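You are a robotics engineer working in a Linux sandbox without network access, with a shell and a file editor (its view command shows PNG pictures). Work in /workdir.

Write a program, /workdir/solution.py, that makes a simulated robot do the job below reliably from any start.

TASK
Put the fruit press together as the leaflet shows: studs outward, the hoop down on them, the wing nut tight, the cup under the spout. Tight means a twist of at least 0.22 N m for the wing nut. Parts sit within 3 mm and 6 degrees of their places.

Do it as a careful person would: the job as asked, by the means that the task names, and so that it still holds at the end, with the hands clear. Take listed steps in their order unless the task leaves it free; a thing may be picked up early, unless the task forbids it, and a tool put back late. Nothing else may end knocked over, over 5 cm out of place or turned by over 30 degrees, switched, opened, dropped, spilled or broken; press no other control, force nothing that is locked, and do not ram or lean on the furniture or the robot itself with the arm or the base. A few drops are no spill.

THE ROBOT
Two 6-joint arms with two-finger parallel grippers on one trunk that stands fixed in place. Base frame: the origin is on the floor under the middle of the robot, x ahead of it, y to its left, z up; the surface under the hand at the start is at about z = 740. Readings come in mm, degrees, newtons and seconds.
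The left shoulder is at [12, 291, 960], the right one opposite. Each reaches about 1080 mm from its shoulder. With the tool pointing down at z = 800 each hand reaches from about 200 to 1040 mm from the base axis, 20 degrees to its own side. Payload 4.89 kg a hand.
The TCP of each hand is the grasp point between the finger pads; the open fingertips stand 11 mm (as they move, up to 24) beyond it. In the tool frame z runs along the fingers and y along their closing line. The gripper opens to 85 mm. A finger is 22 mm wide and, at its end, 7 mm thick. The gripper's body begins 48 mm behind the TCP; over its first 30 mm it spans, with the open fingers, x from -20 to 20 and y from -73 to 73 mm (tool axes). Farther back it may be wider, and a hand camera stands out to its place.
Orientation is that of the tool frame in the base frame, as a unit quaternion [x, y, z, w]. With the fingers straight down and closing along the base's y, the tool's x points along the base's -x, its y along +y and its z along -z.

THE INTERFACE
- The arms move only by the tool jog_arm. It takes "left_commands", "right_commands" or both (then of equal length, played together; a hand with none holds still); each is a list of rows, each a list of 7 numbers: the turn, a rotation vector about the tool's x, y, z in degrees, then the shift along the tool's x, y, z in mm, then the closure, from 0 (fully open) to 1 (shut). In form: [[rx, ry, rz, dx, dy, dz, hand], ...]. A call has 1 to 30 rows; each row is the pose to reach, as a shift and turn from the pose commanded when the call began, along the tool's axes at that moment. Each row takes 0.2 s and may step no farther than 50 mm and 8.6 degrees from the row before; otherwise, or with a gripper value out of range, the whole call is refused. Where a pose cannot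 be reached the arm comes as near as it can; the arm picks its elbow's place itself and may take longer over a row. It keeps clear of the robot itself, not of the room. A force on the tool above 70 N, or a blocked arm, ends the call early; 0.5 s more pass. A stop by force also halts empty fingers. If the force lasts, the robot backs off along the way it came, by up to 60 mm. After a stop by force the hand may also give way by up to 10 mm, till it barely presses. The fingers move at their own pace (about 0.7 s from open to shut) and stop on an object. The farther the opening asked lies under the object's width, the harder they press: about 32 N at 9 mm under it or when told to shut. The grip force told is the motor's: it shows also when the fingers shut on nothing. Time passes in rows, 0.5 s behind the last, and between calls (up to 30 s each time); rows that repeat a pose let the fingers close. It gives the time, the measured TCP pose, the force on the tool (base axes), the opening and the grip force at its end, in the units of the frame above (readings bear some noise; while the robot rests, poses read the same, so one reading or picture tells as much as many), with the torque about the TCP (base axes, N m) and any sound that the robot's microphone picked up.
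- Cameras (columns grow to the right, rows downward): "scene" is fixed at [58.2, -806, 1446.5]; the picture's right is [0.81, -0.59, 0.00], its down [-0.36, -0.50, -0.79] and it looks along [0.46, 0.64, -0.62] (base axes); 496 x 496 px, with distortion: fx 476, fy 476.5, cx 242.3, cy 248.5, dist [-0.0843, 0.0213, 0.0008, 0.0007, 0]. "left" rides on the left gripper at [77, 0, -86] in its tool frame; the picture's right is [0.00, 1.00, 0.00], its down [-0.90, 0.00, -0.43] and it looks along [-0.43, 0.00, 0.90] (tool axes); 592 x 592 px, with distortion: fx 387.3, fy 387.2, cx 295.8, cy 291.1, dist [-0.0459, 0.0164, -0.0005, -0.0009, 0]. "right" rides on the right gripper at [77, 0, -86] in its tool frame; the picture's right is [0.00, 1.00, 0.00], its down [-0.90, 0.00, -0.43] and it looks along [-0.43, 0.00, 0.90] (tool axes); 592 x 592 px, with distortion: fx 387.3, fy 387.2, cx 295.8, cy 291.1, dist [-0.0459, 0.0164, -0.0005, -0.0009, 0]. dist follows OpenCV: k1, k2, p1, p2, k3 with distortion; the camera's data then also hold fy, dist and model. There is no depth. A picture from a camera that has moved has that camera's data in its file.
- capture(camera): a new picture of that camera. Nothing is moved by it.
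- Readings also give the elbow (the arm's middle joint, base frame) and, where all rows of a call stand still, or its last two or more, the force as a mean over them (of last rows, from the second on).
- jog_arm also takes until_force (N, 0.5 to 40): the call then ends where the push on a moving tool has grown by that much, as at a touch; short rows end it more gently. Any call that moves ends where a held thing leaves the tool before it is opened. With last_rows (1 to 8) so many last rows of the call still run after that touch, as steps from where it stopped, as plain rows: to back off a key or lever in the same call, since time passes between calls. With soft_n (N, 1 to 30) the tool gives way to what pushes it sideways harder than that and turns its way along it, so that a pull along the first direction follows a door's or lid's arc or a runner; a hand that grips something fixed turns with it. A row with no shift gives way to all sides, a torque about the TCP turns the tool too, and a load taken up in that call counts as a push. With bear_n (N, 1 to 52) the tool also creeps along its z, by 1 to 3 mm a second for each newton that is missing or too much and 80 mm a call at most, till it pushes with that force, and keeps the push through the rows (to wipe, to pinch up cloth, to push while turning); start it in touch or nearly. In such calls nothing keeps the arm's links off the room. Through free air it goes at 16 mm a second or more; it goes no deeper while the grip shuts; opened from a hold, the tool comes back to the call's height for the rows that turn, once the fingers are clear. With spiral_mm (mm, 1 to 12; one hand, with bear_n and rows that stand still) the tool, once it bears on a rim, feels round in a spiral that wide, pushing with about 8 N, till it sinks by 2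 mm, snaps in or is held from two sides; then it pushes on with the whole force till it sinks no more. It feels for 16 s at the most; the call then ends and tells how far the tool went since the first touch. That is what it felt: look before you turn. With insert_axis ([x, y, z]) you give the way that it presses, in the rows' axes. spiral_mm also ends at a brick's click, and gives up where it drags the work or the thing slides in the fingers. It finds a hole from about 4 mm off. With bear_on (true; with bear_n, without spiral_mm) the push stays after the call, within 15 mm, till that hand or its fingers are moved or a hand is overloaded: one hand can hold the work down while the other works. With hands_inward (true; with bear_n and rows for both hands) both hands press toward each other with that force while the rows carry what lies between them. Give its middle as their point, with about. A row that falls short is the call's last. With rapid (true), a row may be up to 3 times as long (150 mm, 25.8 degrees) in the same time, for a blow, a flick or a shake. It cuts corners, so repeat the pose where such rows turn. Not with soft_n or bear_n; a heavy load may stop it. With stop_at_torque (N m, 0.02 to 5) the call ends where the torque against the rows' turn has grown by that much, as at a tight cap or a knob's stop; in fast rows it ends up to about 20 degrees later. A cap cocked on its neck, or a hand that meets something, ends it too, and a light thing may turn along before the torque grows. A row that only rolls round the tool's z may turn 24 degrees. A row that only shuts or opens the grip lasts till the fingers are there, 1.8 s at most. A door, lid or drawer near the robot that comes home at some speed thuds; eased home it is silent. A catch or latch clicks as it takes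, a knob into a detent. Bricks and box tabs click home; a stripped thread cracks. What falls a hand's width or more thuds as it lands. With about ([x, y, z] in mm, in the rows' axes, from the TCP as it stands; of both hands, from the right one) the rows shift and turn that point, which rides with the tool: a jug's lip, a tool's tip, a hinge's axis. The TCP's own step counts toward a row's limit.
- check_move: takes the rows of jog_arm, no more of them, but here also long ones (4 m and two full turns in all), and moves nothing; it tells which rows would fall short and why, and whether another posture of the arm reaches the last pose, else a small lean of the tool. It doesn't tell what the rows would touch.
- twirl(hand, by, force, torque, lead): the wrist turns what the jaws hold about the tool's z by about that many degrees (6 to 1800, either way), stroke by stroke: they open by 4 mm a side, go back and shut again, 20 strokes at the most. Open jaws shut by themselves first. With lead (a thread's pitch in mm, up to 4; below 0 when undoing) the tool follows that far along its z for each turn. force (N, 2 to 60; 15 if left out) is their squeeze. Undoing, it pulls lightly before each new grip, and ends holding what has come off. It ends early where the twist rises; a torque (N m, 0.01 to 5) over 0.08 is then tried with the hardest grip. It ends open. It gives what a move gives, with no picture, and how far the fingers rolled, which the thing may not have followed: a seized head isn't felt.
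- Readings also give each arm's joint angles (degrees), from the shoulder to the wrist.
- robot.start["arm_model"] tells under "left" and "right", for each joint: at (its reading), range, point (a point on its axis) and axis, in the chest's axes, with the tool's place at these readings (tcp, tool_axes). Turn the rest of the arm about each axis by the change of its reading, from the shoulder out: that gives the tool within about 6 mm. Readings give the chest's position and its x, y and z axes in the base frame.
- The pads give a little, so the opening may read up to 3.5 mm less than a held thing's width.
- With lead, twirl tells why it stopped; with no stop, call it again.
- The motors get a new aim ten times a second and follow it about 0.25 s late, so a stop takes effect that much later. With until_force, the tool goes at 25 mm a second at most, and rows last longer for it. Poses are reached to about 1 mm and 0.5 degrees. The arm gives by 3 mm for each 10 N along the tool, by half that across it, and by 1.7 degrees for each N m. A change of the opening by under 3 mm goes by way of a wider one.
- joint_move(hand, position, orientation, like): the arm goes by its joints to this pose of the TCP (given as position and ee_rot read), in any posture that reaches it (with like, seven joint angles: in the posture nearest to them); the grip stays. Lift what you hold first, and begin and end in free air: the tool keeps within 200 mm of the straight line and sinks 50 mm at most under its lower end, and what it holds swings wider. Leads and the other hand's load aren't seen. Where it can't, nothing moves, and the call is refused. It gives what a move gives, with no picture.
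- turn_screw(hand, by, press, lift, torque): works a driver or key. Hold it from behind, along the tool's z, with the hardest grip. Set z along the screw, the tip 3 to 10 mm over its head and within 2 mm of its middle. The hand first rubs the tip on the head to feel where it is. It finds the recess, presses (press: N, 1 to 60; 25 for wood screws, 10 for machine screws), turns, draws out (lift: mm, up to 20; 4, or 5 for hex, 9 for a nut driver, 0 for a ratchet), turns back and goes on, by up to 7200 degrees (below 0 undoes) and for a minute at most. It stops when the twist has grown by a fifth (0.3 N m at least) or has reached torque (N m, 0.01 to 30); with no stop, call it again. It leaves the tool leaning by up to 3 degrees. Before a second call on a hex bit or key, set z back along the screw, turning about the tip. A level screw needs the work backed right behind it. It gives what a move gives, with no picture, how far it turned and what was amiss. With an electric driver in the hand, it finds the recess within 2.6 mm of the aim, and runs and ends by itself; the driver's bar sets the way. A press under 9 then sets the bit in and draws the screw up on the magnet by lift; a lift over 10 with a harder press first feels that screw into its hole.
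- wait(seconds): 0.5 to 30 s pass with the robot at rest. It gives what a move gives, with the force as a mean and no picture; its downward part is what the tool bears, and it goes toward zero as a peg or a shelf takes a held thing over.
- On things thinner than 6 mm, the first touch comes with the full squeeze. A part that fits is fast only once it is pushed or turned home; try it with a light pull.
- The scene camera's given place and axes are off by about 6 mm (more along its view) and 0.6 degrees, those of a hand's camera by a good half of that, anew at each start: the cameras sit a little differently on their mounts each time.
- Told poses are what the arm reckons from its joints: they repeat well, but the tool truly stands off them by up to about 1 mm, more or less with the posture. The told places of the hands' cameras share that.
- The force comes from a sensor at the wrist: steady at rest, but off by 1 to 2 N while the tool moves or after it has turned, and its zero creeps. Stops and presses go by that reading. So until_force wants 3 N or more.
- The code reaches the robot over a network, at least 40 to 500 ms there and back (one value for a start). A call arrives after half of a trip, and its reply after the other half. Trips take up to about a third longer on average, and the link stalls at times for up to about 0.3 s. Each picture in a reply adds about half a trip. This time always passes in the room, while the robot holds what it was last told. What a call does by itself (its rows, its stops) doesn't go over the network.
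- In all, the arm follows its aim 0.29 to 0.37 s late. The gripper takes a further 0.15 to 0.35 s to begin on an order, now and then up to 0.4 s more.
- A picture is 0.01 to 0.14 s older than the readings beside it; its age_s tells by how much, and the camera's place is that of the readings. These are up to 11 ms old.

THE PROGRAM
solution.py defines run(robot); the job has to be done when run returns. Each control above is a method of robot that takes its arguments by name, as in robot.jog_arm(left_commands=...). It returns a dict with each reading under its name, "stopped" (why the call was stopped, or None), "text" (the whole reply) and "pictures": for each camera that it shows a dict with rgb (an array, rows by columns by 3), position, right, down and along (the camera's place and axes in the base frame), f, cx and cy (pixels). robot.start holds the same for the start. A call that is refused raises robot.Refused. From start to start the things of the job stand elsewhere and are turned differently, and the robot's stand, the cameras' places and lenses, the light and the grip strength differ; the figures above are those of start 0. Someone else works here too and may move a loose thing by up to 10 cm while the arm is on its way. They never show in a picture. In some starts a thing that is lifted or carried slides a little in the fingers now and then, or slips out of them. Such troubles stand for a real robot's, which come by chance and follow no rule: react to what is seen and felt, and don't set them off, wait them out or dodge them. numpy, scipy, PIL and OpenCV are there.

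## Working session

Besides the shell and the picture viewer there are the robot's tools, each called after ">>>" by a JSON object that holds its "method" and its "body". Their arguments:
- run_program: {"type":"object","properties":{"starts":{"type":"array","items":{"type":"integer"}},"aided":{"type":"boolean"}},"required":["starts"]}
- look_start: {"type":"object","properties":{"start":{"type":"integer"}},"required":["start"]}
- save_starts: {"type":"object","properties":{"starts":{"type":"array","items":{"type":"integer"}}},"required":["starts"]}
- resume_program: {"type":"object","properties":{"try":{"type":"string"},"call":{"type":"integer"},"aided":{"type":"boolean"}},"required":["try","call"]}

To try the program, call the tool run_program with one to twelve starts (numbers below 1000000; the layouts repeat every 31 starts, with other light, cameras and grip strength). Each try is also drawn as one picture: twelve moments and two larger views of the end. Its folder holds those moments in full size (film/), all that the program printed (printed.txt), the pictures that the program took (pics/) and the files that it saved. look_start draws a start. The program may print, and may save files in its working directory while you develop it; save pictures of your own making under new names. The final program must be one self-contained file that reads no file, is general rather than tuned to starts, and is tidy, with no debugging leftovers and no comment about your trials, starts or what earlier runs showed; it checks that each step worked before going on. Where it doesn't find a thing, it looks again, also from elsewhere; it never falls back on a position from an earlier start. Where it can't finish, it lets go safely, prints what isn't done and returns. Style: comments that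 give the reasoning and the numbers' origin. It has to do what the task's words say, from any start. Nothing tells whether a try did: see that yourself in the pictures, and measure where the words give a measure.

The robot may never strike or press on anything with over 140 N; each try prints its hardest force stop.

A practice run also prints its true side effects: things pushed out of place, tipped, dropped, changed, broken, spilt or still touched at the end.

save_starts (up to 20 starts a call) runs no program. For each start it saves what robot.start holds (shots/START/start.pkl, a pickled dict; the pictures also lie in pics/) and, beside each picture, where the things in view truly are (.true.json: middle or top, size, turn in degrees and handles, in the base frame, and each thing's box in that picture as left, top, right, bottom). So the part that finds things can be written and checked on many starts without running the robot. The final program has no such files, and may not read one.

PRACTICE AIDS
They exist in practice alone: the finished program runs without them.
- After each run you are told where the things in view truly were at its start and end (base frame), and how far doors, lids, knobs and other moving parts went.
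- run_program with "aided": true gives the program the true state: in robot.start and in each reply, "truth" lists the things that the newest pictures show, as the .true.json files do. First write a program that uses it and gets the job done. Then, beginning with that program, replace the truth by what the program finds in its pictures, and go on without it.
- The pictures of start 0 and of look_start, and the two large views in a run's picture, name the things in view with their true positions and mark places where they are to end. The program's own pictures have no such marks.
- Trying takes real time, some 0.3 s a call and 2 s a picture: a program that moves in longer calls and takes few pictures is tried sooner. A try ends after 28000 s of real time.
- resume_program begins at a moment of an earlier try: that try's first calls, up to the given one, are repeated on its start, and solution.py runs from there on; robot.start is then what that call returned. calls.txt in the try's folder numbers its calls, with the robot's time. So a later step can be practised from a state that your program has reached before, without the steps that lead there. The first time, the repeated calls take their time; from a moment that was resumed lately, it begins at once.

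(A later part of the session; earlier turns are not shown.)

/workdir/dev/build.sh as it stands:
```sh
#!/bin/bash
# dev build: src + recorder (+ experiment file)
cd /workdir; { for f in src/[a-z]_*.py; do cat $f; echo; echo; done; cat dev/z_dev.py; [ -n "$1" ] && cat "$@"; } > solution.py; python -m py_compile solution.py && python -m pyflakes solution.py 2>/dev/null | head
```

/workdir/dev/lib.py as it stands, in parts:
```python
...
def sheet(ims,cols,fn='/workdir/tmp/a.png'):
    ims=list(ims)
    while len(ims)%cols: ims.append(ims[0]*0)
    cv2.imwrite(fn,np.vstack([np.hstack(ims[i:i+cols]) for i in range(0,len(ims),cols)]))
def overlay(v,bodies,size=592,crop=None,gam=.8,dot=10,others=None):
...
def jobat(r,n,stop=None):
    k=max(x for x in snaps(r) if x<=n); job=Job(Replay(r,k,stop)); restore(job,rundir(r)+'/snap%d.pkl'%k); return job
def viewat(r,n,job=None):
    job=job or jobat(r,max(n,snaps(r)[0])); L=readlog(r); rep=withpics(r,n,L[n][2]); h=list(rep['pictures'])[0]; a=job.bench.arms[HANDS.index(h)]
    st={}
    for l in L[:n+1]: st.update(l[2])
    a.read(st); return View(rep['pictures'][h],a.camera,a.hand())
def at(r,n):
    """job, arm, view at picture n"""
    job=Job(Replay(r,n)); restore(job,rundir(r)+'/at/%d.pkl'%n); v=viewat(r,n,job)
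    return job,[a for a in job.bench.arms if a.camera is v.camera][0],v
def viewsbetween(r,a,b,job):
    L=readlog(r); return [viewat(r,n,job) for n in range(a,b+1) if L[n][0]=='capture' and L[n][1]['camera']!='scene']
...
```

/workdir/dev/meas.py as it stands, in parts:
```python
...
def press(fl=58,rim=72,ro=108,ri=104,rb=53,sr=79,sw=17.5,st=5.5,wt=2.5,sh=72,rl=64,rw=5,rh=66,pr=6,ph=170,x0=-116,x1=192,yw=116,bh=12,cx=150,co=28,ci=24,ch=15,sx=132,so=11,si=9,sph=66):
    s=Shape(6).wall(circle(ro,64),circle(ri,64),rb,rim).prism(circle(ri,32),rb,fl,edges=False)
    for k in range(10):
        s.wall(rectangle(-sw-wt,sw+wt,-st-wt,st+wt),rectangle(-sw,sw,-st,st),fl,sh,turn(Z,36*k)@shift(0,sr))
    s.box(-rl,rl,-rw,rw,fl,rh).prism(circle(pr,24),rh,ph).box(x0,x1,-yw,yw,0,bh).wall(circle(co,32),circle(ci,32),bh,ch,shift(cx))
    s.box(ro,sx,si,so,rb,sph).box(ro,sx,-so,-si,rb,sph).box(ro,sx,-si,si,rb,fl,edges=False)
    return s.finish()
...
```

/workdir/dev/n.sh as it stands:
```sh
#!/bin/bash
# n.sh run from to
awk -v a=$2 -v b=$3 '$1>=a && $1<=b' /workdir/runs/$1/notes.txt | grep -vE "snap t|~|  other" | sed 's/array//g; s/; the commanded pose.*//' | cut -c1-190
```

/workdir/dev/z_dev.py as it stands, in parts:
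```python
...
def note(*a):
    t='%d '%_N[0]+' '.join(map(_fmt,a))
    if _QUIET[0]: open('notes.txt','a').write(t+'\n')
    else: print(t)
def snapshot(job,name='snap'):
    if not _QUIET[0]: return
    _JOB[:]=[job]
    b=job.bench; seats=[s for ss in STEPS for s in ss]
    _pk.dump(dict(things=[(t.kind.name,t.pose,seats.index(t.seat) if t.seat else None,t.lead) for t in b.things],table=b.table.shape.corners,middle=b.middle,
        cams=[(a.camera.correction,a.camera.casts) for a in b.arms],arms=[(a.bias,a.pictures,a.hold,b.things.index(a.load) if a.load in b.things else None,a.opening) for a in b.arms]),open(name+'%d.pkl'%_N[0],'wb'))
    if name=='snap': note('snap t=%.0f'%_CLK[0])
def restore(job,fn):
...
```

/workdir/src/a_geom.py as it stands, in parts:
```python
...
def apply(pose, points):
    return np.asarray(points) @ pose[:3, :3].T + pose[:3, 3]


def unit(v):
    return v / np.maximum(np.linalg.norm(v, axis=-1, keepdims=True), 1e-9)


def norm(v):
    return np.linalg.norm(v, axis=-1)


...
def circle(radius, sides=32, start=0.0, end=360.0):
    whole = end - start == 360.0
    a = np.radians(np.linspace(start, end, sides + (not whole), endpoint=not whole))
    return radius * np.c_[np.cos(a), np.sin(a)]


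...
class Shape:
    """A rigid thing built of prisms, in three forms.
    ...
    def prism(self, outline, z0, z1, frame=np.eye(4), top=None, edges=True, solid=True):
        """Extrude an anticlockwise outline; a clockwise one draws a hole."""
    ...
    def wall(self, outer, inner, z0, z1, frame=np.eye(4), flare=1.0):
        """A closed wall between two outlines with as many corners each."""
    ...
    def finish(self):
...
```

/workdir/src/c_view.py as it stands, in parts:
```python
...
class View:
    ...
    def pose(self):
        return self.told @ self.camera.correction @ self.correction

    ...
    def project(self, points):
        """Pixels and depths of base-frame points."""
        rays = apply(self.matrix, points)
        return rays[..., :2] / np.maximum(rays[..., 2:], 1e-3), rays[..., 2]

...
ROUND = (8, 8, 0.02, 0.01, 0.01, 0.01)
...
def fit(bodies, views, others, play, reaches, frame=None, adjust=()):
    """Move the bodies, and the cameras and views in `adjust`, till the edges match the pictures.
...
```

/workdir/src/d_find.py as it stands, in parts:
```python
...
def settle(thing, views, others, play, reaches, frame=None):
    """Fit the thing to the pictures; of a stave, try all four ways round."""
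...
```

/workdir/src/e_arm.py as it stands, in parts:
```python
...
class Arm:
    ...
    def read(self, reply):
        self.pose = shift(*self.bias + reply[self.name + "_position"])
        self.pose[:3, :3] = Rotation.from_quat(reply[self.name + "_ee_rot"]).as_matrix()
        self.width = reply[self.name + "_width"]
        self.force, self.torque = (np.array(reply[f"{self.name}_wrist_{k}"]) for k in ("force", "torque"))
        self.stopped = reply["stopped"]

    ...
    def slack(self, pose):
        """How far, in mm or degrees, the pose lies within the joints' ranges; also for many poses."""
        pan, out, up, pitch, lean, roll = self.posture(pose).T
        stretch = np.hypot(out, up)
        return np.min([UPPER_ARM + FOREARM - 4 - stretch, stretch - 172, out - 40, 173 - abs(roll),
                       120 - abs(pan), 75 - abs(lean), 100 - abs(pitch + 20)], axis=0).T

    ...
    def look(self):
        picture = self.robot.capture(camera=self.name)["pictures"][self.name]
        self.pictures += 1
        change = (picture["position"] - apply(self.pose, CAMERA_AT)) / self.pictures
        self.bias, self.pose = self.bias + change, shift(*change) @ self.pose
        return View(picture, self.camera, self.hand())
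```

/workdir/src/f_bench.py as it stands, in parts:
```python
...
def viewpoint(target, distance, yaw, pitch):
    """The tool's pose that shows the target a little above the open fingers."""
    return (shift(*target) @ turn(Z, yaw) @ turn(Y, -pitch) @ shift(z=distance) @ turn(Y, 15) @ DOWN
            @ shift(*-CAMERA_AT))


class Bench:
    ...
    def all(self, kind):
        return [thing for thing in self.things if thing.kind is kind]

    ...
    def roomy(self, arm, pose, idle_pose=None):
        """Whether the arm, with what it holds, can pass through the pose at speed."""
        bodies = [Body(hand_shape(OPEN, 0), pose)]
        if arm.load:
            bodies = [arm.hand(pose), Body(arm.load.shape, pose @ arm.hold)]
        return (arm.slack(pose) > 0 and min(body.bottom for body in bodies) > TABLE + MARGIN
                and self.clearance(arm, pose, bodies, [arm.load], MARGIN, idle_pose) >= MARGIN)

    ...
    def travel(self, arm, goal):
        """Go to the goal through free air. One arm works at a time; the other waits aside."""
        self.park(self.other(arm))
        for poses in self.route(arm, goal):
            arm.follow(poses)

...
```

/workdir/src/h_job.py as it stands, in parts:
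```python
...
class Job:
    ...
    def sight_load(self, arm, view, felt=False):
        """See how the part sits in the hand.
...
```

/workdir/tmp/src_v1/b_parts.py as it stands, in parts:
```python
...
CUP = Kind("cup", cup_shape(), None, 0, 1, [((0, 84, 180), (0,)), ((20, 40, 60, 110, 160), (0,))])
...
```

>>> {"method": "run_program", "body": {"starts": [93,94,99,100,105,109,111,119]}}

```text
start 93: the program ran to its end; ended at 1731 s after 817 calls; force stops 0; side effects: none; picture: runs/019_start93/film.png
truly, at the start (base frame, mm): press base middle [593.0, -76.0, 825.0], turned -87.0 degrees; basket stave middle [357.0, 451.0, 789.0], turned -99.0 degrees; basket stave middle [471.0, 326.0, 789.0], turned 106.0 degrees; basket stave middle [505.0, 118.0, 789.0], turned -107.0 degrees; basket stave middle [610.0, 137.0, 789.0], turned 114.0 degrees; basket stave middle [369.0, 95.0, 789.0], turned 117.0 degrees; basket stave middle [412.0, 271.0, 799.0], turned 82.0 degrees; basket stave middle [418.0, 476.0, 789.0], turned -116.0 degrees; basket stave middle [550.0, 458.0, 789.0], turned 70.0 degrees; basket stave middle [558.0, 143.0, 789.0], turned 87.0 degrees; basket stave middle [492.0, 382.0, 789.0], turned 85.0 degrees; iron hoop middle [614.0, 289.0, 748.0], turned -91.0 degrees; half round board middle [356.0, -401.0, 754.0], turned 35.0 degrees; notched block middle [790.0, -361.0, 757.0], turned 26.0 degrees; plain block middle [609.0, -321.0, 757.0], turned -130.0 degrees; half round board middle [499.0, -365.0, 754.0], turned -86.0 degrees
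truly, at the end (base frame, mm): press base middle [590.0, -86.0, 825.0], turned -89.0 degrees; basket stave middle [654.0, 1.0, 853.0], turned 127.0 degrees; basket stave middle [612.0, 30.0, 853.0], turned 164.0 degrees; basket stave middle [523.0, -101.0, 853.0], turned -53.0 degrees; basket stave middle [506.0, -51.0, 853.0], turned -89.0 degrees; basket stave middle [561.0, 29.0, 853.0], turned -161.0 degrees; basket stave middle [565.0, -130.0, 853.0], turned -17.0 degrees; basket stave middle [671.0, -48.0, 853.0], turned 91.0 degrees; basket stave middle [657.0, -97.0, 853.0], turned 55.0 degrees; basket stave middle [520.0, -2.0, 853.0], turned -124.0 degrees; basket stave middle [616.0, -128.0, 853.0], turned 19.0 degrees; iron hoop middle [590.0, -49.0, 878.0], turned -17.0 degrees; half round board middle [549.0, -51.0, 818.0], turned 92.0 degrees; notched block middle [588.0, -22.0, 835.0], turned 90.0 degrees; plain block middle [562.0, -49.0, 861.0], turned -178.0 degrees; half round board middle [626.0, -51.0, 818.0], turned -89.0 degrees
Trying again: no free way for the left arm.
Trying again: no free way for the left arm.
Trying again: no free way for the left arm.
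Trying again: the press is not where it was.
Trying again: the cup does not go in.
Trying again: the right arm stopped short: stopped in row 1 (right hand): the held thing left the tool; the commanded pose is now the measured one.
Trying again: the cup does not go in.
Trying again: the press is not where it was.
Trying again: the press is not where it was.
Trying again: the press is not where it was.
Trying again: the press is not where it was.
Not done: cup

start 94: the program ran to its end; ended at 1631 s after 832 calls; force stops 0; side effects: none; picture: runs/019_start94/film.png
truly, at the start (base frame, mm): press base middle [765.0, -31.0, 825.0], turned -91.0 degrees; basket stave middle [530.0, 322.0, 789.0], turned 127.0 degrees; basket stave middle [716.0, 400.0, 789.0], turned 106.0 degrees; basket stave middle [541.0, 111.0, 789.0], turned -33.0 degrees; basket stave middle [610.0, 310.0, 800.0], turned -180.0 degrees; basket stave middle [615.0, 366.0, 799.0], turned 122.0 degrees; basket stave middle [614.0, 464.0, 789.0], turned 173.0 degrees; basket stave middle [557.0, 451.0, 789.0], turned 176.0 degrees; basket stave middle [541.0, 237.0, 789.0], turned 170.0 degrees; basket stave middle [601.0, 104.0, 789.0], turned 164.0 degrees; basket stave middle [635.0, 165.0, 799.0], turned -90.0 degrees; iron hoop middle [851.0, 338.0, 748.0], turned 88.0 degrees; half round board middle [579.0, -357.0, 754.0], turned -87.0 degrees; notched block middle [835.0, -275.0, 757.0], turned 22.0 degrees; plain block middle [638.0, -563.0, 757.0], turned 144.0 degrees; half round board middle [698.0, -317.0, 754.0], turned -124.0 degrees
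truly, at the end (base frame, mm): press base middle [765.0, -31.0, 825.0], turned -91.0 degrees; basket stave middle [530.0, 322.0, 789.0], turned 127.0 degrees; basket stave middle [716.0, 400.0, 789.0], turned 106.0 degrees; basket stave middle [541.0, 111.0, 789.0], turned -33.0 degrees; basket stave middle [610.0, 310.0, 800.0], turned -180.0 degrees; basket stave middle [615.0, 366.0, 799.0], turned 122.0 degrees; basket stave middle [614.0, 464.0, 789.0], turned 173.0 degrees; basket stave middle [557.0, 451.0, 789.0], turned 176.0 degrees; basket stave middle [541.0, 237.0, 789.0], turned 170.0 degrees; basket stave middle [601.0, 104.0, 789.0], turned 164.0 degrees; basket stave middle [635.0, 165.0, 799.0], turned -90.0 degrees; iron hoop middle [851.0, 338.0, 748.0], turned 88.0 degrees; half round board middle [804.0, 6.0, 818.0], turned -90.0 degrees; notched block middle [835.0, -275.0, 757.0], turned 22.0 degrees; plain block middle [773.0, -452.0, 757.0], turned -90.0 degrees; half round board middle [726.0, 6.0, 818.0], turned 90.0 degrees
Trying again: the right arm stopped short: stopped in row 1 (right hand): the held thing left the tool; the commanded pose is now the measured one.
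Trying again: the plain block does not go in.
Trying again: the plain block does not go in.
Trying again: the plain block does not go in.
Trying again: the right arm stopped short: stopped in row 1 (right hand): the held thing left the tool; the commanded pose is now the measured one.
Trying again: the plain block does not go in.
Trying again: the plain block does not go in.
Trying again: the plain block does not go in.
Not done: plain block, plain block, pressure plate, stave, stave, stave, stave, stave, stave, stave, stave, stave, stave, hoop, wing nut, cup

start 99: the program ran to its end; ended at 1226 s after 525 calls; force stops 0; side effects: none; picture: runs/019_start99/film.png
truly, at the start (base frame, mm): press base middle [911.0, -102.0, 825.0], turned -91.0 degrees; basket stave middle [805.0, 375.0, 789.0], turned -29.0 degrees; basket stave middle [979.0, 154.0, 789.0], turned -168.0 degrees; basket stave middle [665.0, 242.0, 789.0], turned -60.0 degrees; basket stave middle [713.0, 405.0, 789.0], turned 36.0 degrees; basket stave middle [679.0, 186.0, 789.0], turned 138.0 degrees; basket stave middle [830.0, 271.0, 789.0], turned 97.0 degrees; basket stave middle [676.0, 311.0, 789.0], turned -100.0 degrees; basket stave middle [890.0, 139.0, 789.0], turned 13.0 degrees; basket stave middle [756.0, 95.0, 799.0], turned -107.0 degrees; basket stave middle [795.0, 434.0, 789.0], turned -21.0 degrees; iron hoop middle [955.0, 305.0, 748.0], turned -179.0 degrees; half round board middle [796.0, -400.0, 754.0], turned -85.0 degrees; notched block middle [917.0, -506.0, 757.0], turned 74.0 degrees; plain block middle [801.0, -296.0, 757.0], turned 84.0 degrees; half round board middle [1062.0, -547.0, 754.0], turned -64.0 degrees
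truly, at the end (base frame, mm): press base middle [911.0, -102.0, 825.0], turned -91.0 degrees; basket stave middle [843.0, -114.0, 853.0], turned -55.0 degrees; basket stave middle [829.0, -65.0, 853.0], turned -91.0 degrees; basket stave middle [845.0, -16.0, 853.0], turned -127.0 degrees; basket stave middle [980.0, -18.0, 853.0], turned 125.0 degrees; basket stave middle [995.0, -68.0, 853.0], turned 88.0 degrees; basket stave middle [935.0, -145.0, 853.0], turned 17.0 degrees; basket stave middle [939.0, 13.0, 853.0], turned 161.0 degrees; basket stave middle [978.0, -117.0, 853.0], turned 53.0 degrees; basket stave middle [884.0, -145.0, 853.0], turned -19.0 degrees; basket stave middle [888.0, 14.0, 853.0], turned -163.0 degrees; iron hoop middle [912.0, -66.0, 878.0], turned -108.0 degrees; half round board middle [951.0, -67.0, 818.0], turned -91.0 degrees; notched block middle [912.0, -38.0, 835.0], turned 89.0 degrees; plain block middle [884.0, -66.0, 861.0], turned -1.0 degrees; half round board middle [873.0, -65.0, 818.0], turned 89.0 degrees
Trying again: the right arm stopped short: None.
Trying again: the right arm stopped short: None.
Trying again: the right arm stopped short: None.
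Trying again: the right arm stopped short: None.
Trying again: the right arm stopped short: None.
Trying again: the right arm stopped short: None.
Trying again: the right arm stopped short: None.
Giving up: the right arm stopped short: None.
Not done: wing nut, cup

start 100: the program ran to its end; ended at 1947 s after 942 calls; force stops 0; side effects: fp cup is still touched; picture: runs/019_start100/film.png
truly, at the start (base frame, mm): press base middle [770.0, 144.0, 825.0], turned -90.0 degrees; basket stave middle [542.0, 504.0, 789.0], turned -65.0 degrees; basket stave middle [736.0, 442.0, 752.0], turned 83.0 degrees; basket stave middle [661.0, 596.0, 789.0], turned -13.0 degrees; basket stave middle [799.0, 604.0, 789.0], turned -12.0 degrees; basket stave middle [543.0, 347.0, 789.0], turned -148.0 degrees; basket stave middle [633.0, 650.0, 789.0], turned -127.0 degrees; basket stave middle [808.0, 694.0, 789.0], turned 1.0 degrees; basket stave middle [526.0, 439.0, 789.0], turned 124.0 degrees; basket stave middle [698.0, 330.0, 789.0], turned 75.0 degrees; basket stave middle [762.0, 337.0, 789.0], turned -69.0 degrees; iron hoop middle [795.0, 465.0, 748.0], turned -90.0 degrees; half round board middle [571.0, -176.0, 754.0], turned 73.0 degrees; notched block middle [931.0, -52.0, 757.0], turned -75.0 degrees; plain block middle [887.0, -157.0, 757.0], turned -47.0 degrees; half round board middle [708.0, -170.0, 754.0], turned -114.0 degrees
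truly, at the end (base frame, mm): press base middle [772.0, 138.0, 825.0], turned -89.0 degrees; basket stave middle [688.0, 173.0, 853.0], turned -90.0 degrees; basket stave middle [747.0, 94.0, 853.0], turned -17.0 degrees; basket stave middle [839.0, 126.0, 853.0], turned 55.0 degrees; basket stave middle [745.0, 252.0, 853.0], turned -161.0 degrees; basket stave middle [796.0, 254.0, 853.0], turned 163.0 degrees; basket stave middle [799.0, 95.0, 853.0], turned 19.0 degrees; basket stave middle [855.0, 175.0, 853.0], turned 91.0 degrees; basket stave middle [704.0, 222.0, 853.0], turned -125.0 degrees; basket stave middle [705.0, 125.0, 853.0], turned -53.0 degrees; iron hoop middle [771.0, 174.0, 878.0], turned -74.0 degrees; half round board middle [733.0, 173.0, 818.0], turned 92.0 degrees; notched block middle [770.0, 202.0, 835.0], turned -89.0 degrees; plain block middle [800.0, 176.0, 861.0], turned 4.0 degrees; half round board middle [810.0, 176.0, 818.0], turned -88.0 degrees; notched block middle [774.0, 146.0, 835.0], turned -87.0 degrees
Trying again: the cup does not go in.
Trying again: the cup is not where it was.
Trying again: the cup has shifted in the hand.
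Trying again: the cup has shifted in the hand.
Trying again: the cup does not go in.
Trying again: the cup does not go in.
Trying again: the press is not where it was.
Giving up: row 1 steps farther than a row can; nothing moved.
Not done: cup

start 105: the program ran to its end; ended at 2443 s after 1561 calls; force stops 0; side effects: none; picture: runs/019_start105/film.png
truly, at the start (base frame, mm): press base middle [569.0, 198.0, 825.0], turned -93.0 degrees; basket stave middle [383.0, 343.0, 789.0], turned -73.0 degrees; basket stave middle [450.0, 572.0, 789.0], turned 17.0 degrees; basket stave middle [413.0, 715.0, 789.0], turned 21.0 degrees; basket stave middle [294.0, 202.0, 789.0], turned -9.0 degrees; basket stave middle [636.0, 405.0, 789.0], turned -74.0 degrees; basket stave middle [282.0, 532.0, 789.0], turned 43.0 degrees; basket stave middle [295.0, 733.0, 789.0], turned -19.0 degrees; basket stave middle [477.0, 458.0, 747.0], turned 106.0 degrees; basket stave middle [369.0, 632.0, 799.0], turned 59.0 degrees; basket stave middle [553.0, 428.0, 789.0], turned 168.0 degrees; iron hoop middle [593.0, 614.0, 748.0], turned 76.0 degrees; half round board middle [333.0, -108.0, 754.0], turned -101.0 degrees; notched block middle [476.0, -34.0, 757.0], turned -100.0 degrees; plain block middle [633.0, -63.0, 757.0], turned -165.0 degrees; half round board middle [439.0, -162.0, 754.0], turned -87.0 degrees
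truly, at the end (base frame, mm): press base middle [569.0, 198.0, 825.0], turned -93.0 degrees; basket stave middle [550.0, 314.0, 853.0], turned -165.0 degrees; basket stave middle [593.0, 154.0, 853.0], turned 15.0 degrees; basket stave middle [636.0, 182.0, 853.0], turned 51.0 degrees; basket stave middle [488.0, 238.0, 853.0], turned -93.0 degrees; basket stave middle [601.0, 311.0, 853.0], turned 159.0 degrees; basket stave middle [506.0, 286.0, 853.0], turned -129.0 degrees; basket stave middle [501.0, 188.0, 853.0], turned -56.0 degrees; basket stave middle [641.0, 280.0, 853.0], turned 122.0 degrees; basket stave middle [542.0, 156.0, 853.0], turned -20.0 degrees; basket stave middle [654.0, 230.0, 853.0], turned 86.0 degrees; iron hoop middle [570.0, 235.0, 878.0], turned -110.0 degrees; half round board middle [611.0, 234.0, 818.0], turned -91.0 degrees; notched block middle [572.0, 207.0, 835.0], turned -92.0 degrees; plain block middle [599.0, 233.0, 861.0], turned -179.0 degrees; half round board middle [534.0, 237.0, 818.0], turned 87.0 degrees
Trying again: the left arm stopped short: stopped in row 14 (left hand): the held thing left the tool; the commanded pose is now the measured one.
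Trying again: the left arm stopped short: stopped in row 9 (left hand): the held thing left the tool; the commanded pose is now the measured one.
Trying again: the cup has shifted in the hand.
The press is put together.

start 109: the program ran to its end; ended at 2442 s after 1143 calls; force stops 0; side effects: none; picture: runs/019_start109/film.png
truly, at the start (base frame, mm): press base middle [861.0, 155.0, 825.0], turned -89.0 degrees; basket stave middle [814.0, 500.0, 789.0], turned -133.0 degrees; basket stave middle [711.0, 679.0, 789.0], turned -161.0 degrees; basket stave middle [816.0, 647.0, 789.0], turned -123.0 degrees; basket stave middle [681.0, 194.0, 789.0], turned 76.0 degrees; basket stave middle [821.0, 554.0, 789.0], turned 3.0 degrees; basket stave middle [644.0, 628.0, 789.0], turned -135.0 degrees; basket stave middle [632.0, 471.0, 789.0], turned 17.0 degrees; basket stave middle [635.0, 389.0, 789.0], turned -140.0 degrees; basket stave middle [926.0, 385.0, 789.0], turned -31.0 degrees; basket stave middle [712.0, 476.0, 799.0], turned -110.0 degrees; iron hoop middle [992.0, 537.0, 748.0], turned -10.0 degrees; half round board middle [711.0, -275.0, 754.0], turned 175.0 degrees; notched block middle [999.0, -129.0, 757.0], turned -152.0 degrees; plain block middle [800.0, -50.0, 757.0], turned -112.0 degrees; half round board middle [1009.0, -304.0, 754.0], turned -4.0 degrees
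truly, at the end (base frame, mm): press base middle [861.0, 155.0, 825.0], turned -89.0 degrees; basket stave middle [887.0, 112.0, 853.0], turned 19.0 degrees; basket stave middle [834.0, 270.0, 853.0], turned -162.0 degrees; basket stave middle [792.0, 239.0, 853.0], turned -125.0 degrees; basket stave middle [777.0, 190.0, 853.0], turned -89.0 degrees; basket stave middle [928.0, 241.0, 853.0], turned 127.0 degrees; basket stave middle [886.0, 271.0, 853.0], turned 163.0 degrees; basket stave middle [944.0, 191.0, 853.0], turned 90.0 degrees; basket stave middle [794.0, 141.0, 853.0], turned -53.0 degrees; basket stave middle [835.0, 112.0, 853.0], turned -18.0 degrees; basket stave middle [929.0, 142.0, 853.0], turned 54.0 degrees; iron hoop middle [862.0, 191.0, 878.0], turned -151.0 degrees; half round board middle [822.0, 191.0, 818.0], turned 92.0 degrees; notched block middle [862.0, 219.0, 835.0], turned -91.0 degrees; plain block middle [890.0, 192.0, 861.0], turned -179.0 degrees; half round board middle [900.0, 189.0, 818.0], turned -91.0 degrees
Trying again: the cup does not go in.
Trying again: the cup does not go in.
Trying again: the cup does not go in.
Trying again: the cup does not go in.
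Trying again: the cup does not go in.
Trying again: the cup does not go in.
Trying again: the cup does not go in.
Not done: cup

start 111: the program ran to its end; ended at 1561 s after 713 calls; force stops 0; side effects: none; picture: runs/019_start111/film.png
truly, at the start (base frame, mm): press base middle [520.0, 194.0, 825.0], turned -90.0 degrees; basket stave middle [279.0, 587.0, 789.0], turned -30.0 degrees; basket stave middle [359.0, 760.0, 789.0], turned 9.0 degrees; basket stave middle [329.0, 705.0, 789.0], turned 116.0 degrees; basket stave middle [362.0, 346.0, 789.0], turned -150.0 degrees; basket stave middle [308.0, 360.0, 789.0], turned 156.0 degrees; basket stave middle [479.0, 703.0, 789.0], turned 137.0 degrees; basket stave middle [588.0, 663.0, 789.0], turned 90.0 degrees; basket stave middle [633.0, 399.0, 789.0], turned -107.0 degrees; basket stave middle [491.0, 413.0, 789.0], turned 128.0 degrees; basket stave middle [447.0, 482.0, 789.0], turned 106.0 degrees; iron hoop middle [676.0, 529.0, 748.0], turned 179.0 degrees; half round board middle [339.0, -133.0, 754.0], turned -102.0 degrees; notched block middle [618.0, -7.0, 757.0], turned -78.0 degrees; plain block middle [525.0, -96.0, 757.0], turned 179.0 degrees; half round board middle [461.0, -117.0, 754.0], turned 87.0 degrees
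truly, at the end (base frame, mm): press base middle [519.0, 191.0, 825.0], turned -91.0 degrees; basket stave middle [453.0, 276.0, 853.0], turned -127.0 degrees; basket stave middle [545.0, 147.0, 853.0], turned 17.0 degrees; basket stave middle [492.0, 149.0, 853.0], turned -18.0 degrees; basket stave middle [436.0, 228.0, 853.0], turned -91.0 degrees; basket stave middle [451.0, 179.0, 853.0], turned -55.0 degrees; basket stave middle [587.0, 276.0, 853.0], turned 125.0 degrees; basket stave middle [602.0, 226.0, 853.0], turned 89.0 degrees; basket stave middle [495.0, 307.0, 853.0], turned -162.0 degrees; basket stave middle [546.0, 306.0, 853.0], turned 162.0 degrees; basket stave middle [586.0, 178.0, 853.0], turned 53.0 degrees; iron hoop middle [520.0, 226.0, 878.0], turned 19.0 degrees; half round board middle [557.0, 226.0, 818.0], turned -90.0 degrees; notched block middle [518.0, 200.0, 835.0], turned -93.0 degrees; plain block middle [546.0, 226.0, 861.0], turned 179.0 degrees; half round board middle [482.0, 230.0, 818.0], turned 89.0 degrees
Trying again: the left arm stopped short: stopped in row 4 (left hand): the held thing left the tool; the commanded pose is now the measured one.
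Trying again: the cup has shifted in the hand.
The press is put together.

start 119: the program ran to its end; ended at 1781 s after 1014 calls; force stops 0; side effects: none; picture: runs/019_start119/film.png
truly, at the start (base frame, mm): press base middle [470.0, 44.0, 825.0], turned -90.0 degrees; basket stave middle [264.0, 513.0, 789.0], turned 19.0 degrees; basket stave middle [456.0, 528.0, 789.0], turned 2.0 degrees; basket stave middle [316.0, 531.0, 789.0], turned 55.0 degrees; basket stave middle [374.0, 292.0, 789.0], turned 93.0 degrees; basket stave middle [443.0, 230.0, 789.0], turned 9.0 degrees; basket stave middle [498.0, 492.0, 789.0], turned 169.0 degrees; basket stave middle [405.0, 566.0, 789.0], turned -13.0 degrees; basket stave middle [526.0, 238.0, 789.0], turned 175.0 degrees; basket stave middle [247.0, 211.0, 789.0], turned -1.0 degrees; basket stave middle [315.0, 166.0, 752.0], turned 5.0 degrees; iron hoop middle [495.0, 365.0, 748.0], turned -90.0 degrees; half round board middle [319.0, -157.0, 754.0], turned 179.0 degrees; notched block middle [471.0, -174.0, 757.0], turned 76.0 degrees; plain block middle [600.0, -224.0, 757.0], turned -80.0 degrees; half round board middle [409.0, -400.0, 754.0], turned 162.0 degrees
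truly, at the end (base frame, mm): press base middle [470.0, 44.0, 825.0], turned -90.0 degrees; basket stave middle [402.0, 31.0, 853.0], turned -54.0 degrees; basket stave middle [538.0, 31.0, 853.0], turned 54.0 degrees; basket stave middle [444.0, 159.0, 853.0], turned -161.0 degrees; basket stave middle [496.0, 1.0, 853.0], turned 18.0 degrees; basket stave middle [387.0, 80.0, 853.0], turned -90.0 degrees; basket stave middle [554.0, 79.0, 853.0], turned 90.0 degrees; basket stave middle [537.0, 128.0, 853.0], turned 126.0 degrees; basket stave middle [496.0, 159.0, 853.0], turned 162.0 degrees; basket stave middle [402.0, 129.0, 853.0], turned -126.0 degrees; basket stave middle [445.0, 1.0, 853.0], turned -18.0 degrees; iron hoop middle [470.0, 81.0, 878.0], turned -34.0 degrees; half round board middle [431.0, 80.0, 818.0], turned 91.0 degrees; notched block middle [470.0, 108.0, 835.0], turned 88.0 degrees; plain block middle [443.0, 80.0, 861.0], turned 1.0 degrees; half round board middle [509.0, 78.0, 818.0], turned -92.0 degrees
Trying again: the cup does not go in.
Trying again: the cup does not go in.
Trying again: the cup does not go in.
Trying again: the cup does not go in.
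Trying again: the cup has shifted in the hand.
The press is put together.
```

```bash
cd /workdir; for s in 109 111 105; do echo == $s; n=$(grep -m1 "pick .* cup" runs/019_start$s/notes.txt | cut -d' ' -f1); dev/n.sh 019_start$s $n $((n+75)) | head -30 | cut -c1-100; done
```

```text
== 109
616 pick right cup 54.50 tilt 15 [2.7 1] 0.53 0.00
620   width 54.30 54.50
624   press [-0.2 1.5 -0.4 0.1 -0.1 -0.2] 0.58
624   load [-5.3 0.5 2.5 0.1 -1.4 0] 0.70 0.56 SLID
627   peck 0 0 [0.3 0.2 6.1] True
631   press [-2 -0.2 0 0 0 0.2] 0.66
631   load [0.2 -0.2 1.4 0.1 -0.1 0] 0.77 0.77 
634   peck 0 0 [0 0.3 5.8] True
637   peck 1 0 [-0.1 -0.4 6] True
641   press [-0.1 0.1 0 0 0 0] 0.63
641   load [1 0.1 0.5 -0.1 1 0] 0.66 0.66 
644   peck 0 0 [0 -0.5 4.8] True
647   peck 1 0 [0.1 0.4 4.4] True
650   peck -1 0 [-0.1 -0.3 4.7] True
653   peck 0 1 [-0.1 -0.4 4.4] True
656   peck 0 -1 [0.1 0.1 4.6] True
659   peck 1 1 [0 -0.1 4.4] True
662   peck -1 -1 [0 0.1 4.3] True
665   peck 1 -1 [-0.1 -0.2 4.4] True
668   peck -1 1 [-0.2 -0.4 4.4] True
671   peck 2 0 [0.3 0 4.7] True
674   peck -2 0 [-0.1 -0.4 4.5] True
677 TROUBLE the cup does not go in
== 111
574 pick left cup 54.50 tilt 15 [0.4 0.3] 0.52 0.00
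578   width 55.40 54.50
582   press [0.5 0.2 -0.4 0.1 0 -0.3] 0.62
582   load [-2.1 -0.1 3.7 -0.1 -1.3 0] 0.66 0.55 SLID
585   peck 0 0 [0.3 0.3 4.7] True
588   peck 1 0 [-0.7 0.4 4.4] True
591   peck -1 0 [-0.5 0.1 4.7] True
595   press [0.1 -0.1 -0.4 0 0 0] 0.62
595   load [0.1 0 0 0.1 0 0] 0.71 0.71 
598   peck 0 0 [0.2 0.5 4.8] True
601   peck 1 0 [-0.6 0.7 4.8] True
604   peck -1 0 [-0.1 0 5.1] True
607   peck 0 1 [-0.6 0.4 4.9] True
610   peck 0 -1 [-0.3 -0.1 4.8] True
613 STOPPED stopped in row 4 (left hand): the held thing left the tool
613 TROUBLE the left arm stopped short: stopped in row 4 (left hand): the held thing left the tool
621 gather [('cup', ([503.,  64., 775.]), ([-0. , -0.1,  1. ]), 0.68)] missing []
627 studied [502.9 64.7 775.8] [0.5 0 10] 0.68 0.00
631 pick left cup 54.50 tilt 15 [0.1 -2.1] 0.53 0.00
635   width 55.40 54.50
639   press [1.3 -0.8 0 0 0 -0.6] 0.51
639   load [-1.5 -0.3 -5.1 0.5 21.2 0] 0.25 0.14 SLID
639 TROUBLE the cup has shifted in the hand
== 105
1504 pick left cup 54.50 tilt 15 [-0.2 -1.3] 0.52 0.00
1508   width 55.20 54.50
1513   press [1.1 0.1 -0.6 0 0 0.1] 0.54
1513   load [-1 0.2 3 0 0 -0.1] 0.63 0.61 SLID
1516   peck 0 0 [0.2 0 3.4] True
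1519   peck 1 0 [0.2 -0.1 3.8] True
1522   peck -1 0 [0.3 0.6 3.7] True
1526   press [0.2 0.1 0.2 0 0 -0.1] 0.46
1526   load [-2.7 1 0.2 0.1 -17.7 -0.1] 0.20 0.10 SLID
1526 TROUBLE the cup has shifted in the hand
1540 gone cup [521.9 454 756.7] 0.15
1540 gather [('cup', ([510., 432., 757.]), ([-0., -0.,  1.]), 0.59)] missing []
1543 pick left cup 54.50 tilt 15 [0 -1.5] 0.59 0.00
1547   width 55.20 54.50
1552   press [-0.2 -0.2 0 0 0 0.1] 0.55
1552   load [-0.2 0.3 1 0.1 -0.1 0] 0.65 0.65 
1555   peck 0 0 [-0.1 0.8 1.1] True
1559   press [-0.2 0.5 0 0 0.1 -0.1] 0.65
1559   sits [-0.2 -0.1 0.3 0.7 -0.2 0.9] 0.64 0.00
1561 END real 5004 cpu 417 clock 2443
```

```bash
cd /workdir; cat > tmp/t.py <<'E'
exec(open('/workdir/dev/lib.py').read())
ims=[]
for r,n in (('019_start109',616),('019_start109',624),('019_start109',641),('019_start111',574),('019_start111',582),('019_start105',1559)):
    job,arm,v=at(r,n); c=job.bench.all(CUP)[0]
    if arm.load: c.pose=arm.pose@arm.hold; job.sight_load(arm,v)
    else: settle(c,[v],job.bench.things,ROUND,(10,4,3))
    ims.append(overlay(v,[c,job.bench.press],500,(*c.centre,55),others=job.bench.things))
sheet(ims,3)
E
python tmp/t.py
```

```text
624   load [-5.3 0.5 2.5 0.1 -1.4 0] 0.70 0.56 SLID
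641   load [-0.1 0.2 2.1 -0.1 0.1 0] 0.72 0.65 SLID
582   load [-2.1 -0.1 3.7 -0.1 -1.3 0] 0.66 0.55 SLID
```

View /workdir/tmp/a.png

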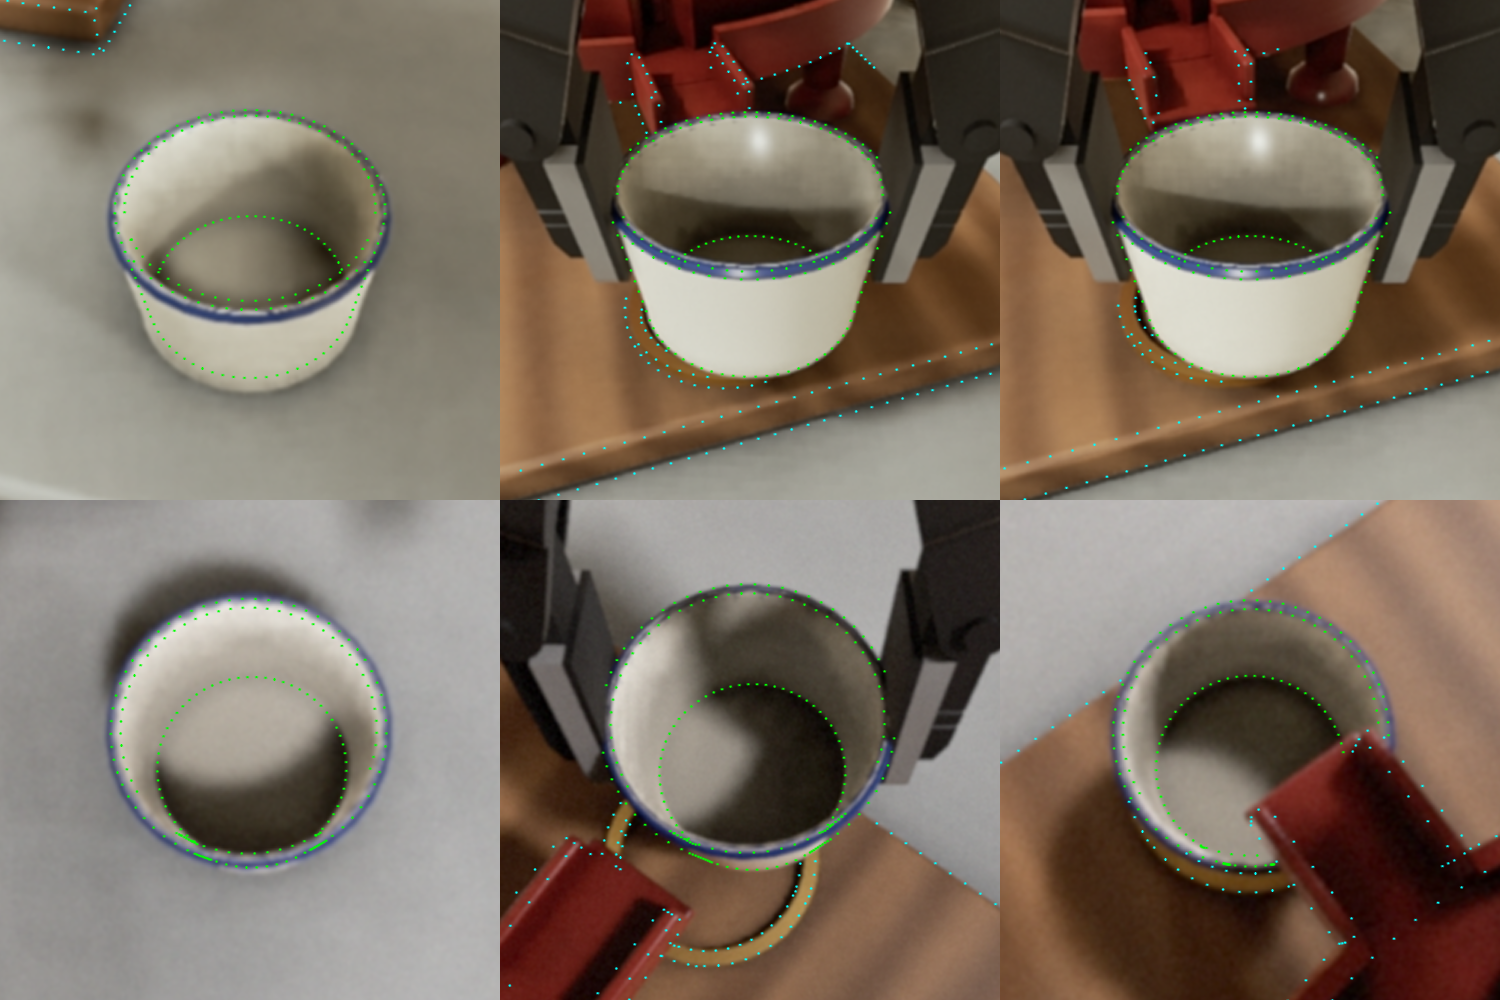

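```bash
cd /workdir; cat dev/x4.py; cat > dev/x5.py <<'E'
def experiment(robot):
    job=Job(robot); b=job.bench
    restore(job,'/workdir/runs/019_start111/'+sorted(_os.listdir('/workdir/runs/019_start111'),key=lambda f:(not f.startswith('snap'),len(f),f))[0]); snapshot(job)
    a=b.arms[1]; P=b.press.pose; cup=b.all(CUP)[0]
    def side(t,yaw,pitch,d):
        p=viewpoint(t,d,yaw,pitch)
        for arm in b.arms[::-1]:
            if arm.slack(p)>3 and b.roomy(arm,p):
                b.travel(arm,p); arm.look(); note('view',t,yaw,pitch); return
    for yaw,pitch,d in ((0,20,260),(180,62,230),(0,62,230),(0,75,230),(180,75,230),(90,70,230),(45,70,230),(-90,70,230),(-45,70,230),(135,70,230)):
        side(apply(P,[135,0,50]),yaw,pitch,d)
    for yaw,pitch,d in ((0,15,200),(0,65,200),(60,60,200),(-60,60,200),(120,60,200),(-120,60,200)):
        side(cup.centre,yaw,pitch,d)
E
dev/build.sh dev/x5.py
```

```text
def experiment(robot):
    import re
    job=Job(robot); b=job.bench; b.middle=np.array([570,235,0.])
    for a in b.arms: b.park(a)
    a=b.arms[1]
    a.follow(a.sweep(a.pose,a.tool([20,500,330,0,0,0])))
    for out,up in itertools.product((250,400,550,700,790),(60,260)):
        if np.hypot(out,up)>813: out=760
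        P=[a.tool([20,out,up,0,0,0])]+[a.tool([p,out,up,0,0,0]) for p in range(34,92,3)]
        rows=[np.r_[rotvec(s),s[:3,3],0].round(3).tolist() for s in (inverse(a.pose)@p for p in P)]
        r=robot.check_move(right_commands=rows)
        note(out,up,r['text'][:330].replace('\n',' | '))
    note(list(r))
```

>>> {"method": "run_program", "body": {"starts": [111]}}

```text
start 111: the program ran to its end; ended at 35 s after 16 calls; force stops 0; side effects: none; picture: runs/020_start111/film.png
truly, at the start (base frame, mm): press base middle [520.0, 194.0, 825.0], turned -90.0 degrees; basket stave middle [279.0, 587.0, 789.0], turned -30.0 degrees; basket stave middle [359.0, 760.0, 789.0], turned 9.0 degrees; basket stave middle [329.0, 705.0, 789.0], turned 116.0 degrees; basket stave middle [362.0, 346.0, 789.0], turned -150.0 degrees; basket stave middle [308.0, 360.0, 789.0], turned 156.0 degrees; basket stave middle [479.0, 703.0, 789.0], turned 137.0 degrees; basket stave middle [588.0, 663.0, 789.0], turned 90.0 degrees; basket stave middle [633.0, 399.0, 789.0], turned -107.0 degrees; basket stave middle [491.0, 413.0, 789.0], turned 128.0 degrees; basket stave middle [447.0, 482.0, 789.0], turned 106.0 degrees; iron hoop middle [676.0, 529.0, 748.0], turned 179.0 degrees; half round board middle [339.0, -133.0, 754.0], turned -102.0 degrees; notched block middle [618.0, -7.0, 757.0], turned -78.0 degrees; plain block middle [525.0, -96.0, 757.0], turned 179.0 degrees; half round board middle [461.0, -117.0, 754.0], turned 87.0 degrees
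truly, at the end (base frame, mm): press base middle [520.0, 194.0, 825.0], turned -90.0 degrees; basket stave middle [279.0, 587.0, 789.0], turned -30.0 degrees; basket stave middle [359.0, 760.0, 789.0], turned 9.0 degrees; basket stave middle [329.0, 705.0, 789.0], turned 116.0 degrees; basket stave middle [362.0, 346.0, 789.0], turned -150.0 degrees; basket stave middle [308.0, 360.0, 789.0], turned 156.0 degrees; basket stave middle [479.0, 703.0, 789.0], turned 137.0 degrees; basket stave middle [588.0, 663.0, 789.0], turned 90.0 degrees; basket stave middle [633.0, 399.0, 789.0], turned -107.0 degrees; basket stave middle [491.0, 413.0, 789.0], turned 128.0 degrees; basket stave middle [447.0, 482.0, 789.0], turned 106.0 degrees; iron hoop middle [676.0, 529.0, 748.0], turned 179.0 degrees; half round board middle [339.0, -133.0, 754.0], turned -102.0 degrees; notched block middle [618.0, -7.0, 757.0], turned -78.0 degrees; plain block middle [525.0, -96.0, 757.0], turned 179.0 degrees; half round board middle [461.0, -117.0, 754.0], turned 87.0 degrees
```

```bash
cd /workdir; cat runs/020_start111/notes.txt; cat > tmp/t.py <<'E'
exec(open('/workdir/dev/lib.py').read())
r='020_start111'; job=jobat(r,0); V=viewsbetween(r,1,16,job); b=job.bench; c=b.all(CUP)[0]
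ims=[]
for v in V:
    t=min([apply(b.press.pose,[135,0,45]),c.centre],key=lambda t:norm(v.project(t)[0]-296))
    ims.append(overlay(v,[c,b.press],480,(*t,55 if t[2]>770 else 38),others=b.things))
sheet(ims,4)
E
python tmp/t.py
```

```text
0 snap t=0
3 view [520 94.1 790] 0 20
5 view [520 94.1 790] 0 62
8 view [520 94.1 790] 90 70
10 view [520 94.1 790] 45 70
12 view [520 94.1 790] 135 70
14 view [326.4 21.6 756.7] 0 15
16 view [326.4 21.6 756.7] 120 60
16 END real 28 cpu 1 clock 34
```

View /workdir/tmp/a.png

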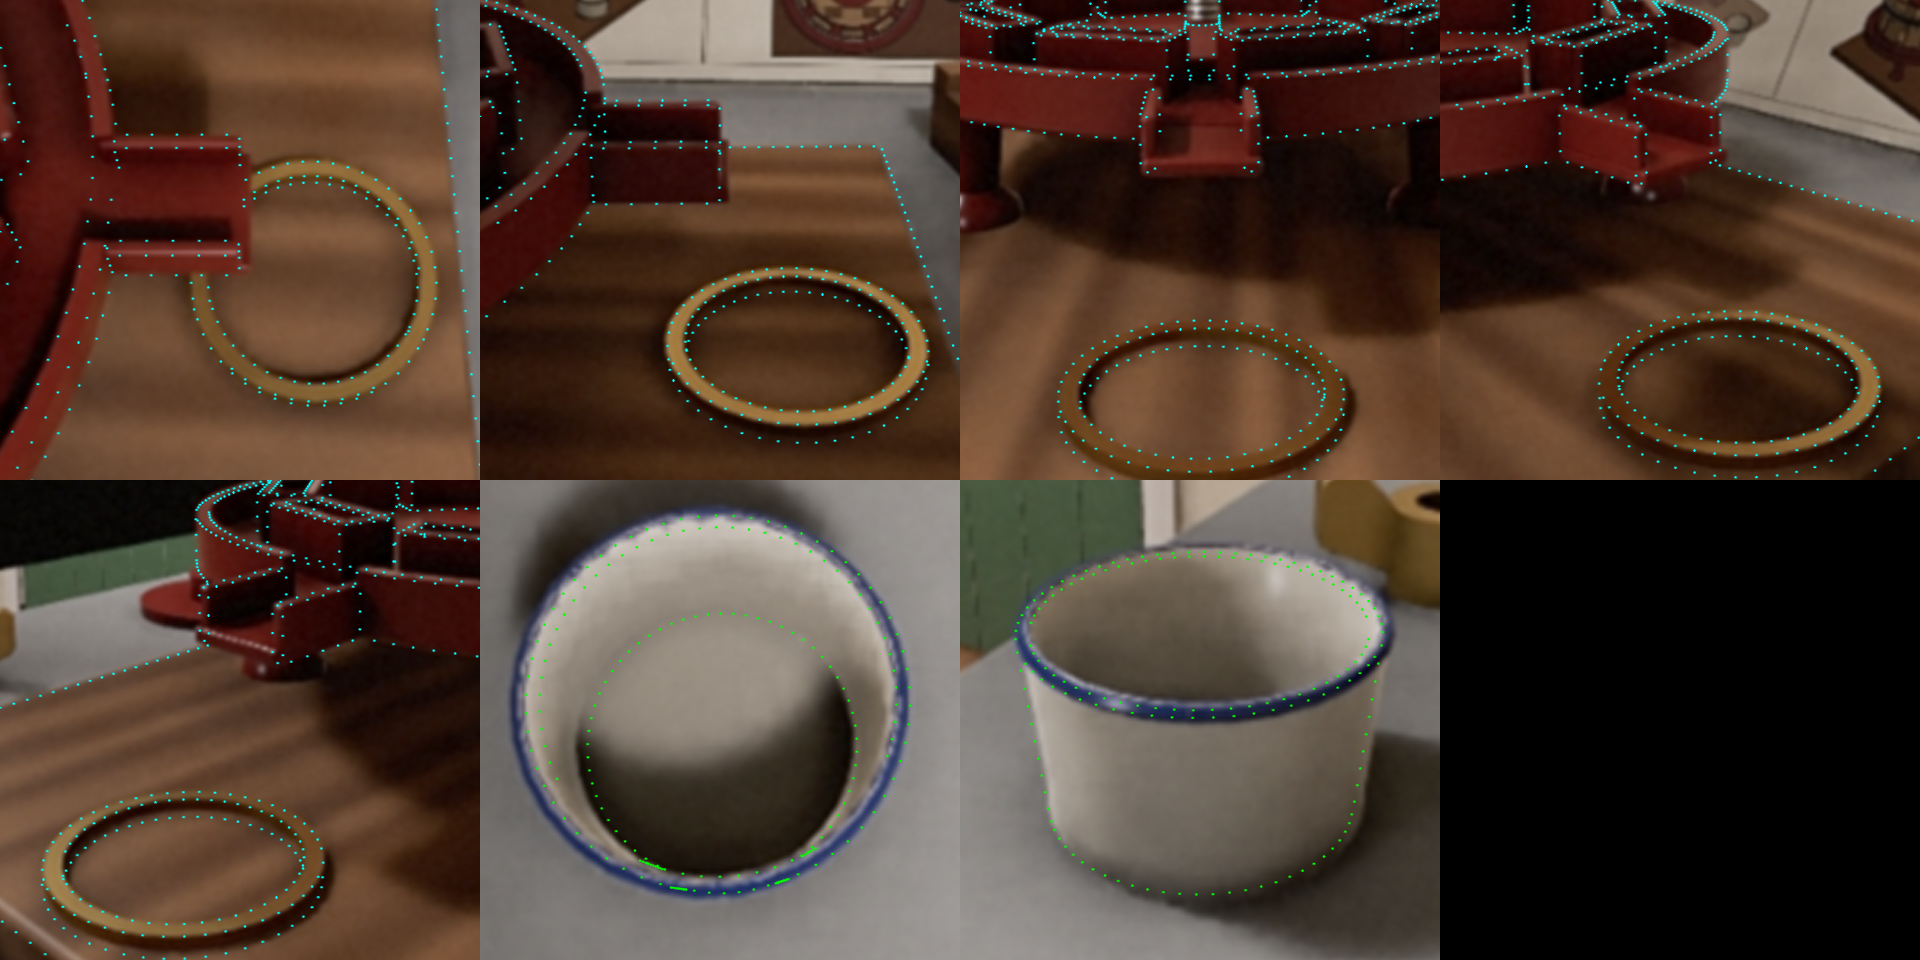

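```bash
cd /workdir; cat > tmp/t.py <<'E'
exec(open('/workdir/dev/lib.py').read())
r='020_start111'; job=jobat(r,0); V=viewsbetween(r,1,16,job); b=job.bench; c=b.all(CUP)[0]
V3=V[-2:]+[viewat('019_start111',574)]
def shape(p):
    ro,ri,z0,z1,rb,zb,rt,rf,zf=p
    s=Shape(3).wall(circle(ro),circle(ri),z0,z1)
    s.prism(circle(rb),zb,z0+.5,top=circle(rt),solid=False)
    s.prism(circle(rf)[::-1],zf,z0+.5,top=circle(ri+.5)[::-1],solid=False)
    o,i=circle(rb),circle(rb-1.2)
    for k in range(32):
        q=np.array([o[k-1],o[k],i[k],i[k-1]]); s.prism(q,zb,z0+.5,top=q*rt/rb,edges=False)
    return s.prism(circle(rb-1,16),0,zf,edges=False).finish()
# unwrap: sample image on an (r,z) half plane at silhouette, and radial/vertical profiles
v=V[-1]; fit([c],V3,[],ROUND,(4,3)); print(c.pose[:3,3])
ims=[]
for v in V3:
  d=unit((v.eye-c.centre)*[1,1,0]); s=np.cross(Z,d)
  for ax in (s,d):
    rr,zz=np.meshgrid(np.arange(-33,33,.1),np.arange(42,-6,-.1))
    P=c.pose[:3,3]+rr[...,None]*ax+zz[...,None]*Z
    im=cv2.remap(v.image,v.project(P)[0].astype(np.float32),None,cv2.INTER_CUBIC); im=(255*(np.clip(im,0,255)/255)**.7).astype(np.uint8)[:,:,::-1].copy()
    for x in range(-30,31,2):
        for z in range(-4,41,2): cv2.circle(im,(330+10*x,420-10*z),2 if x%10==0 and z%10==0 else 1,(0,0,255) if x%10==0 or z%10==0 else (0,255,0),-1)
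    ims.append(im)
sheet(ims[::2]+ims[1::2],3)
E
python tmp/t.py
```

```text
[326.52  21.88 740.  ]
```

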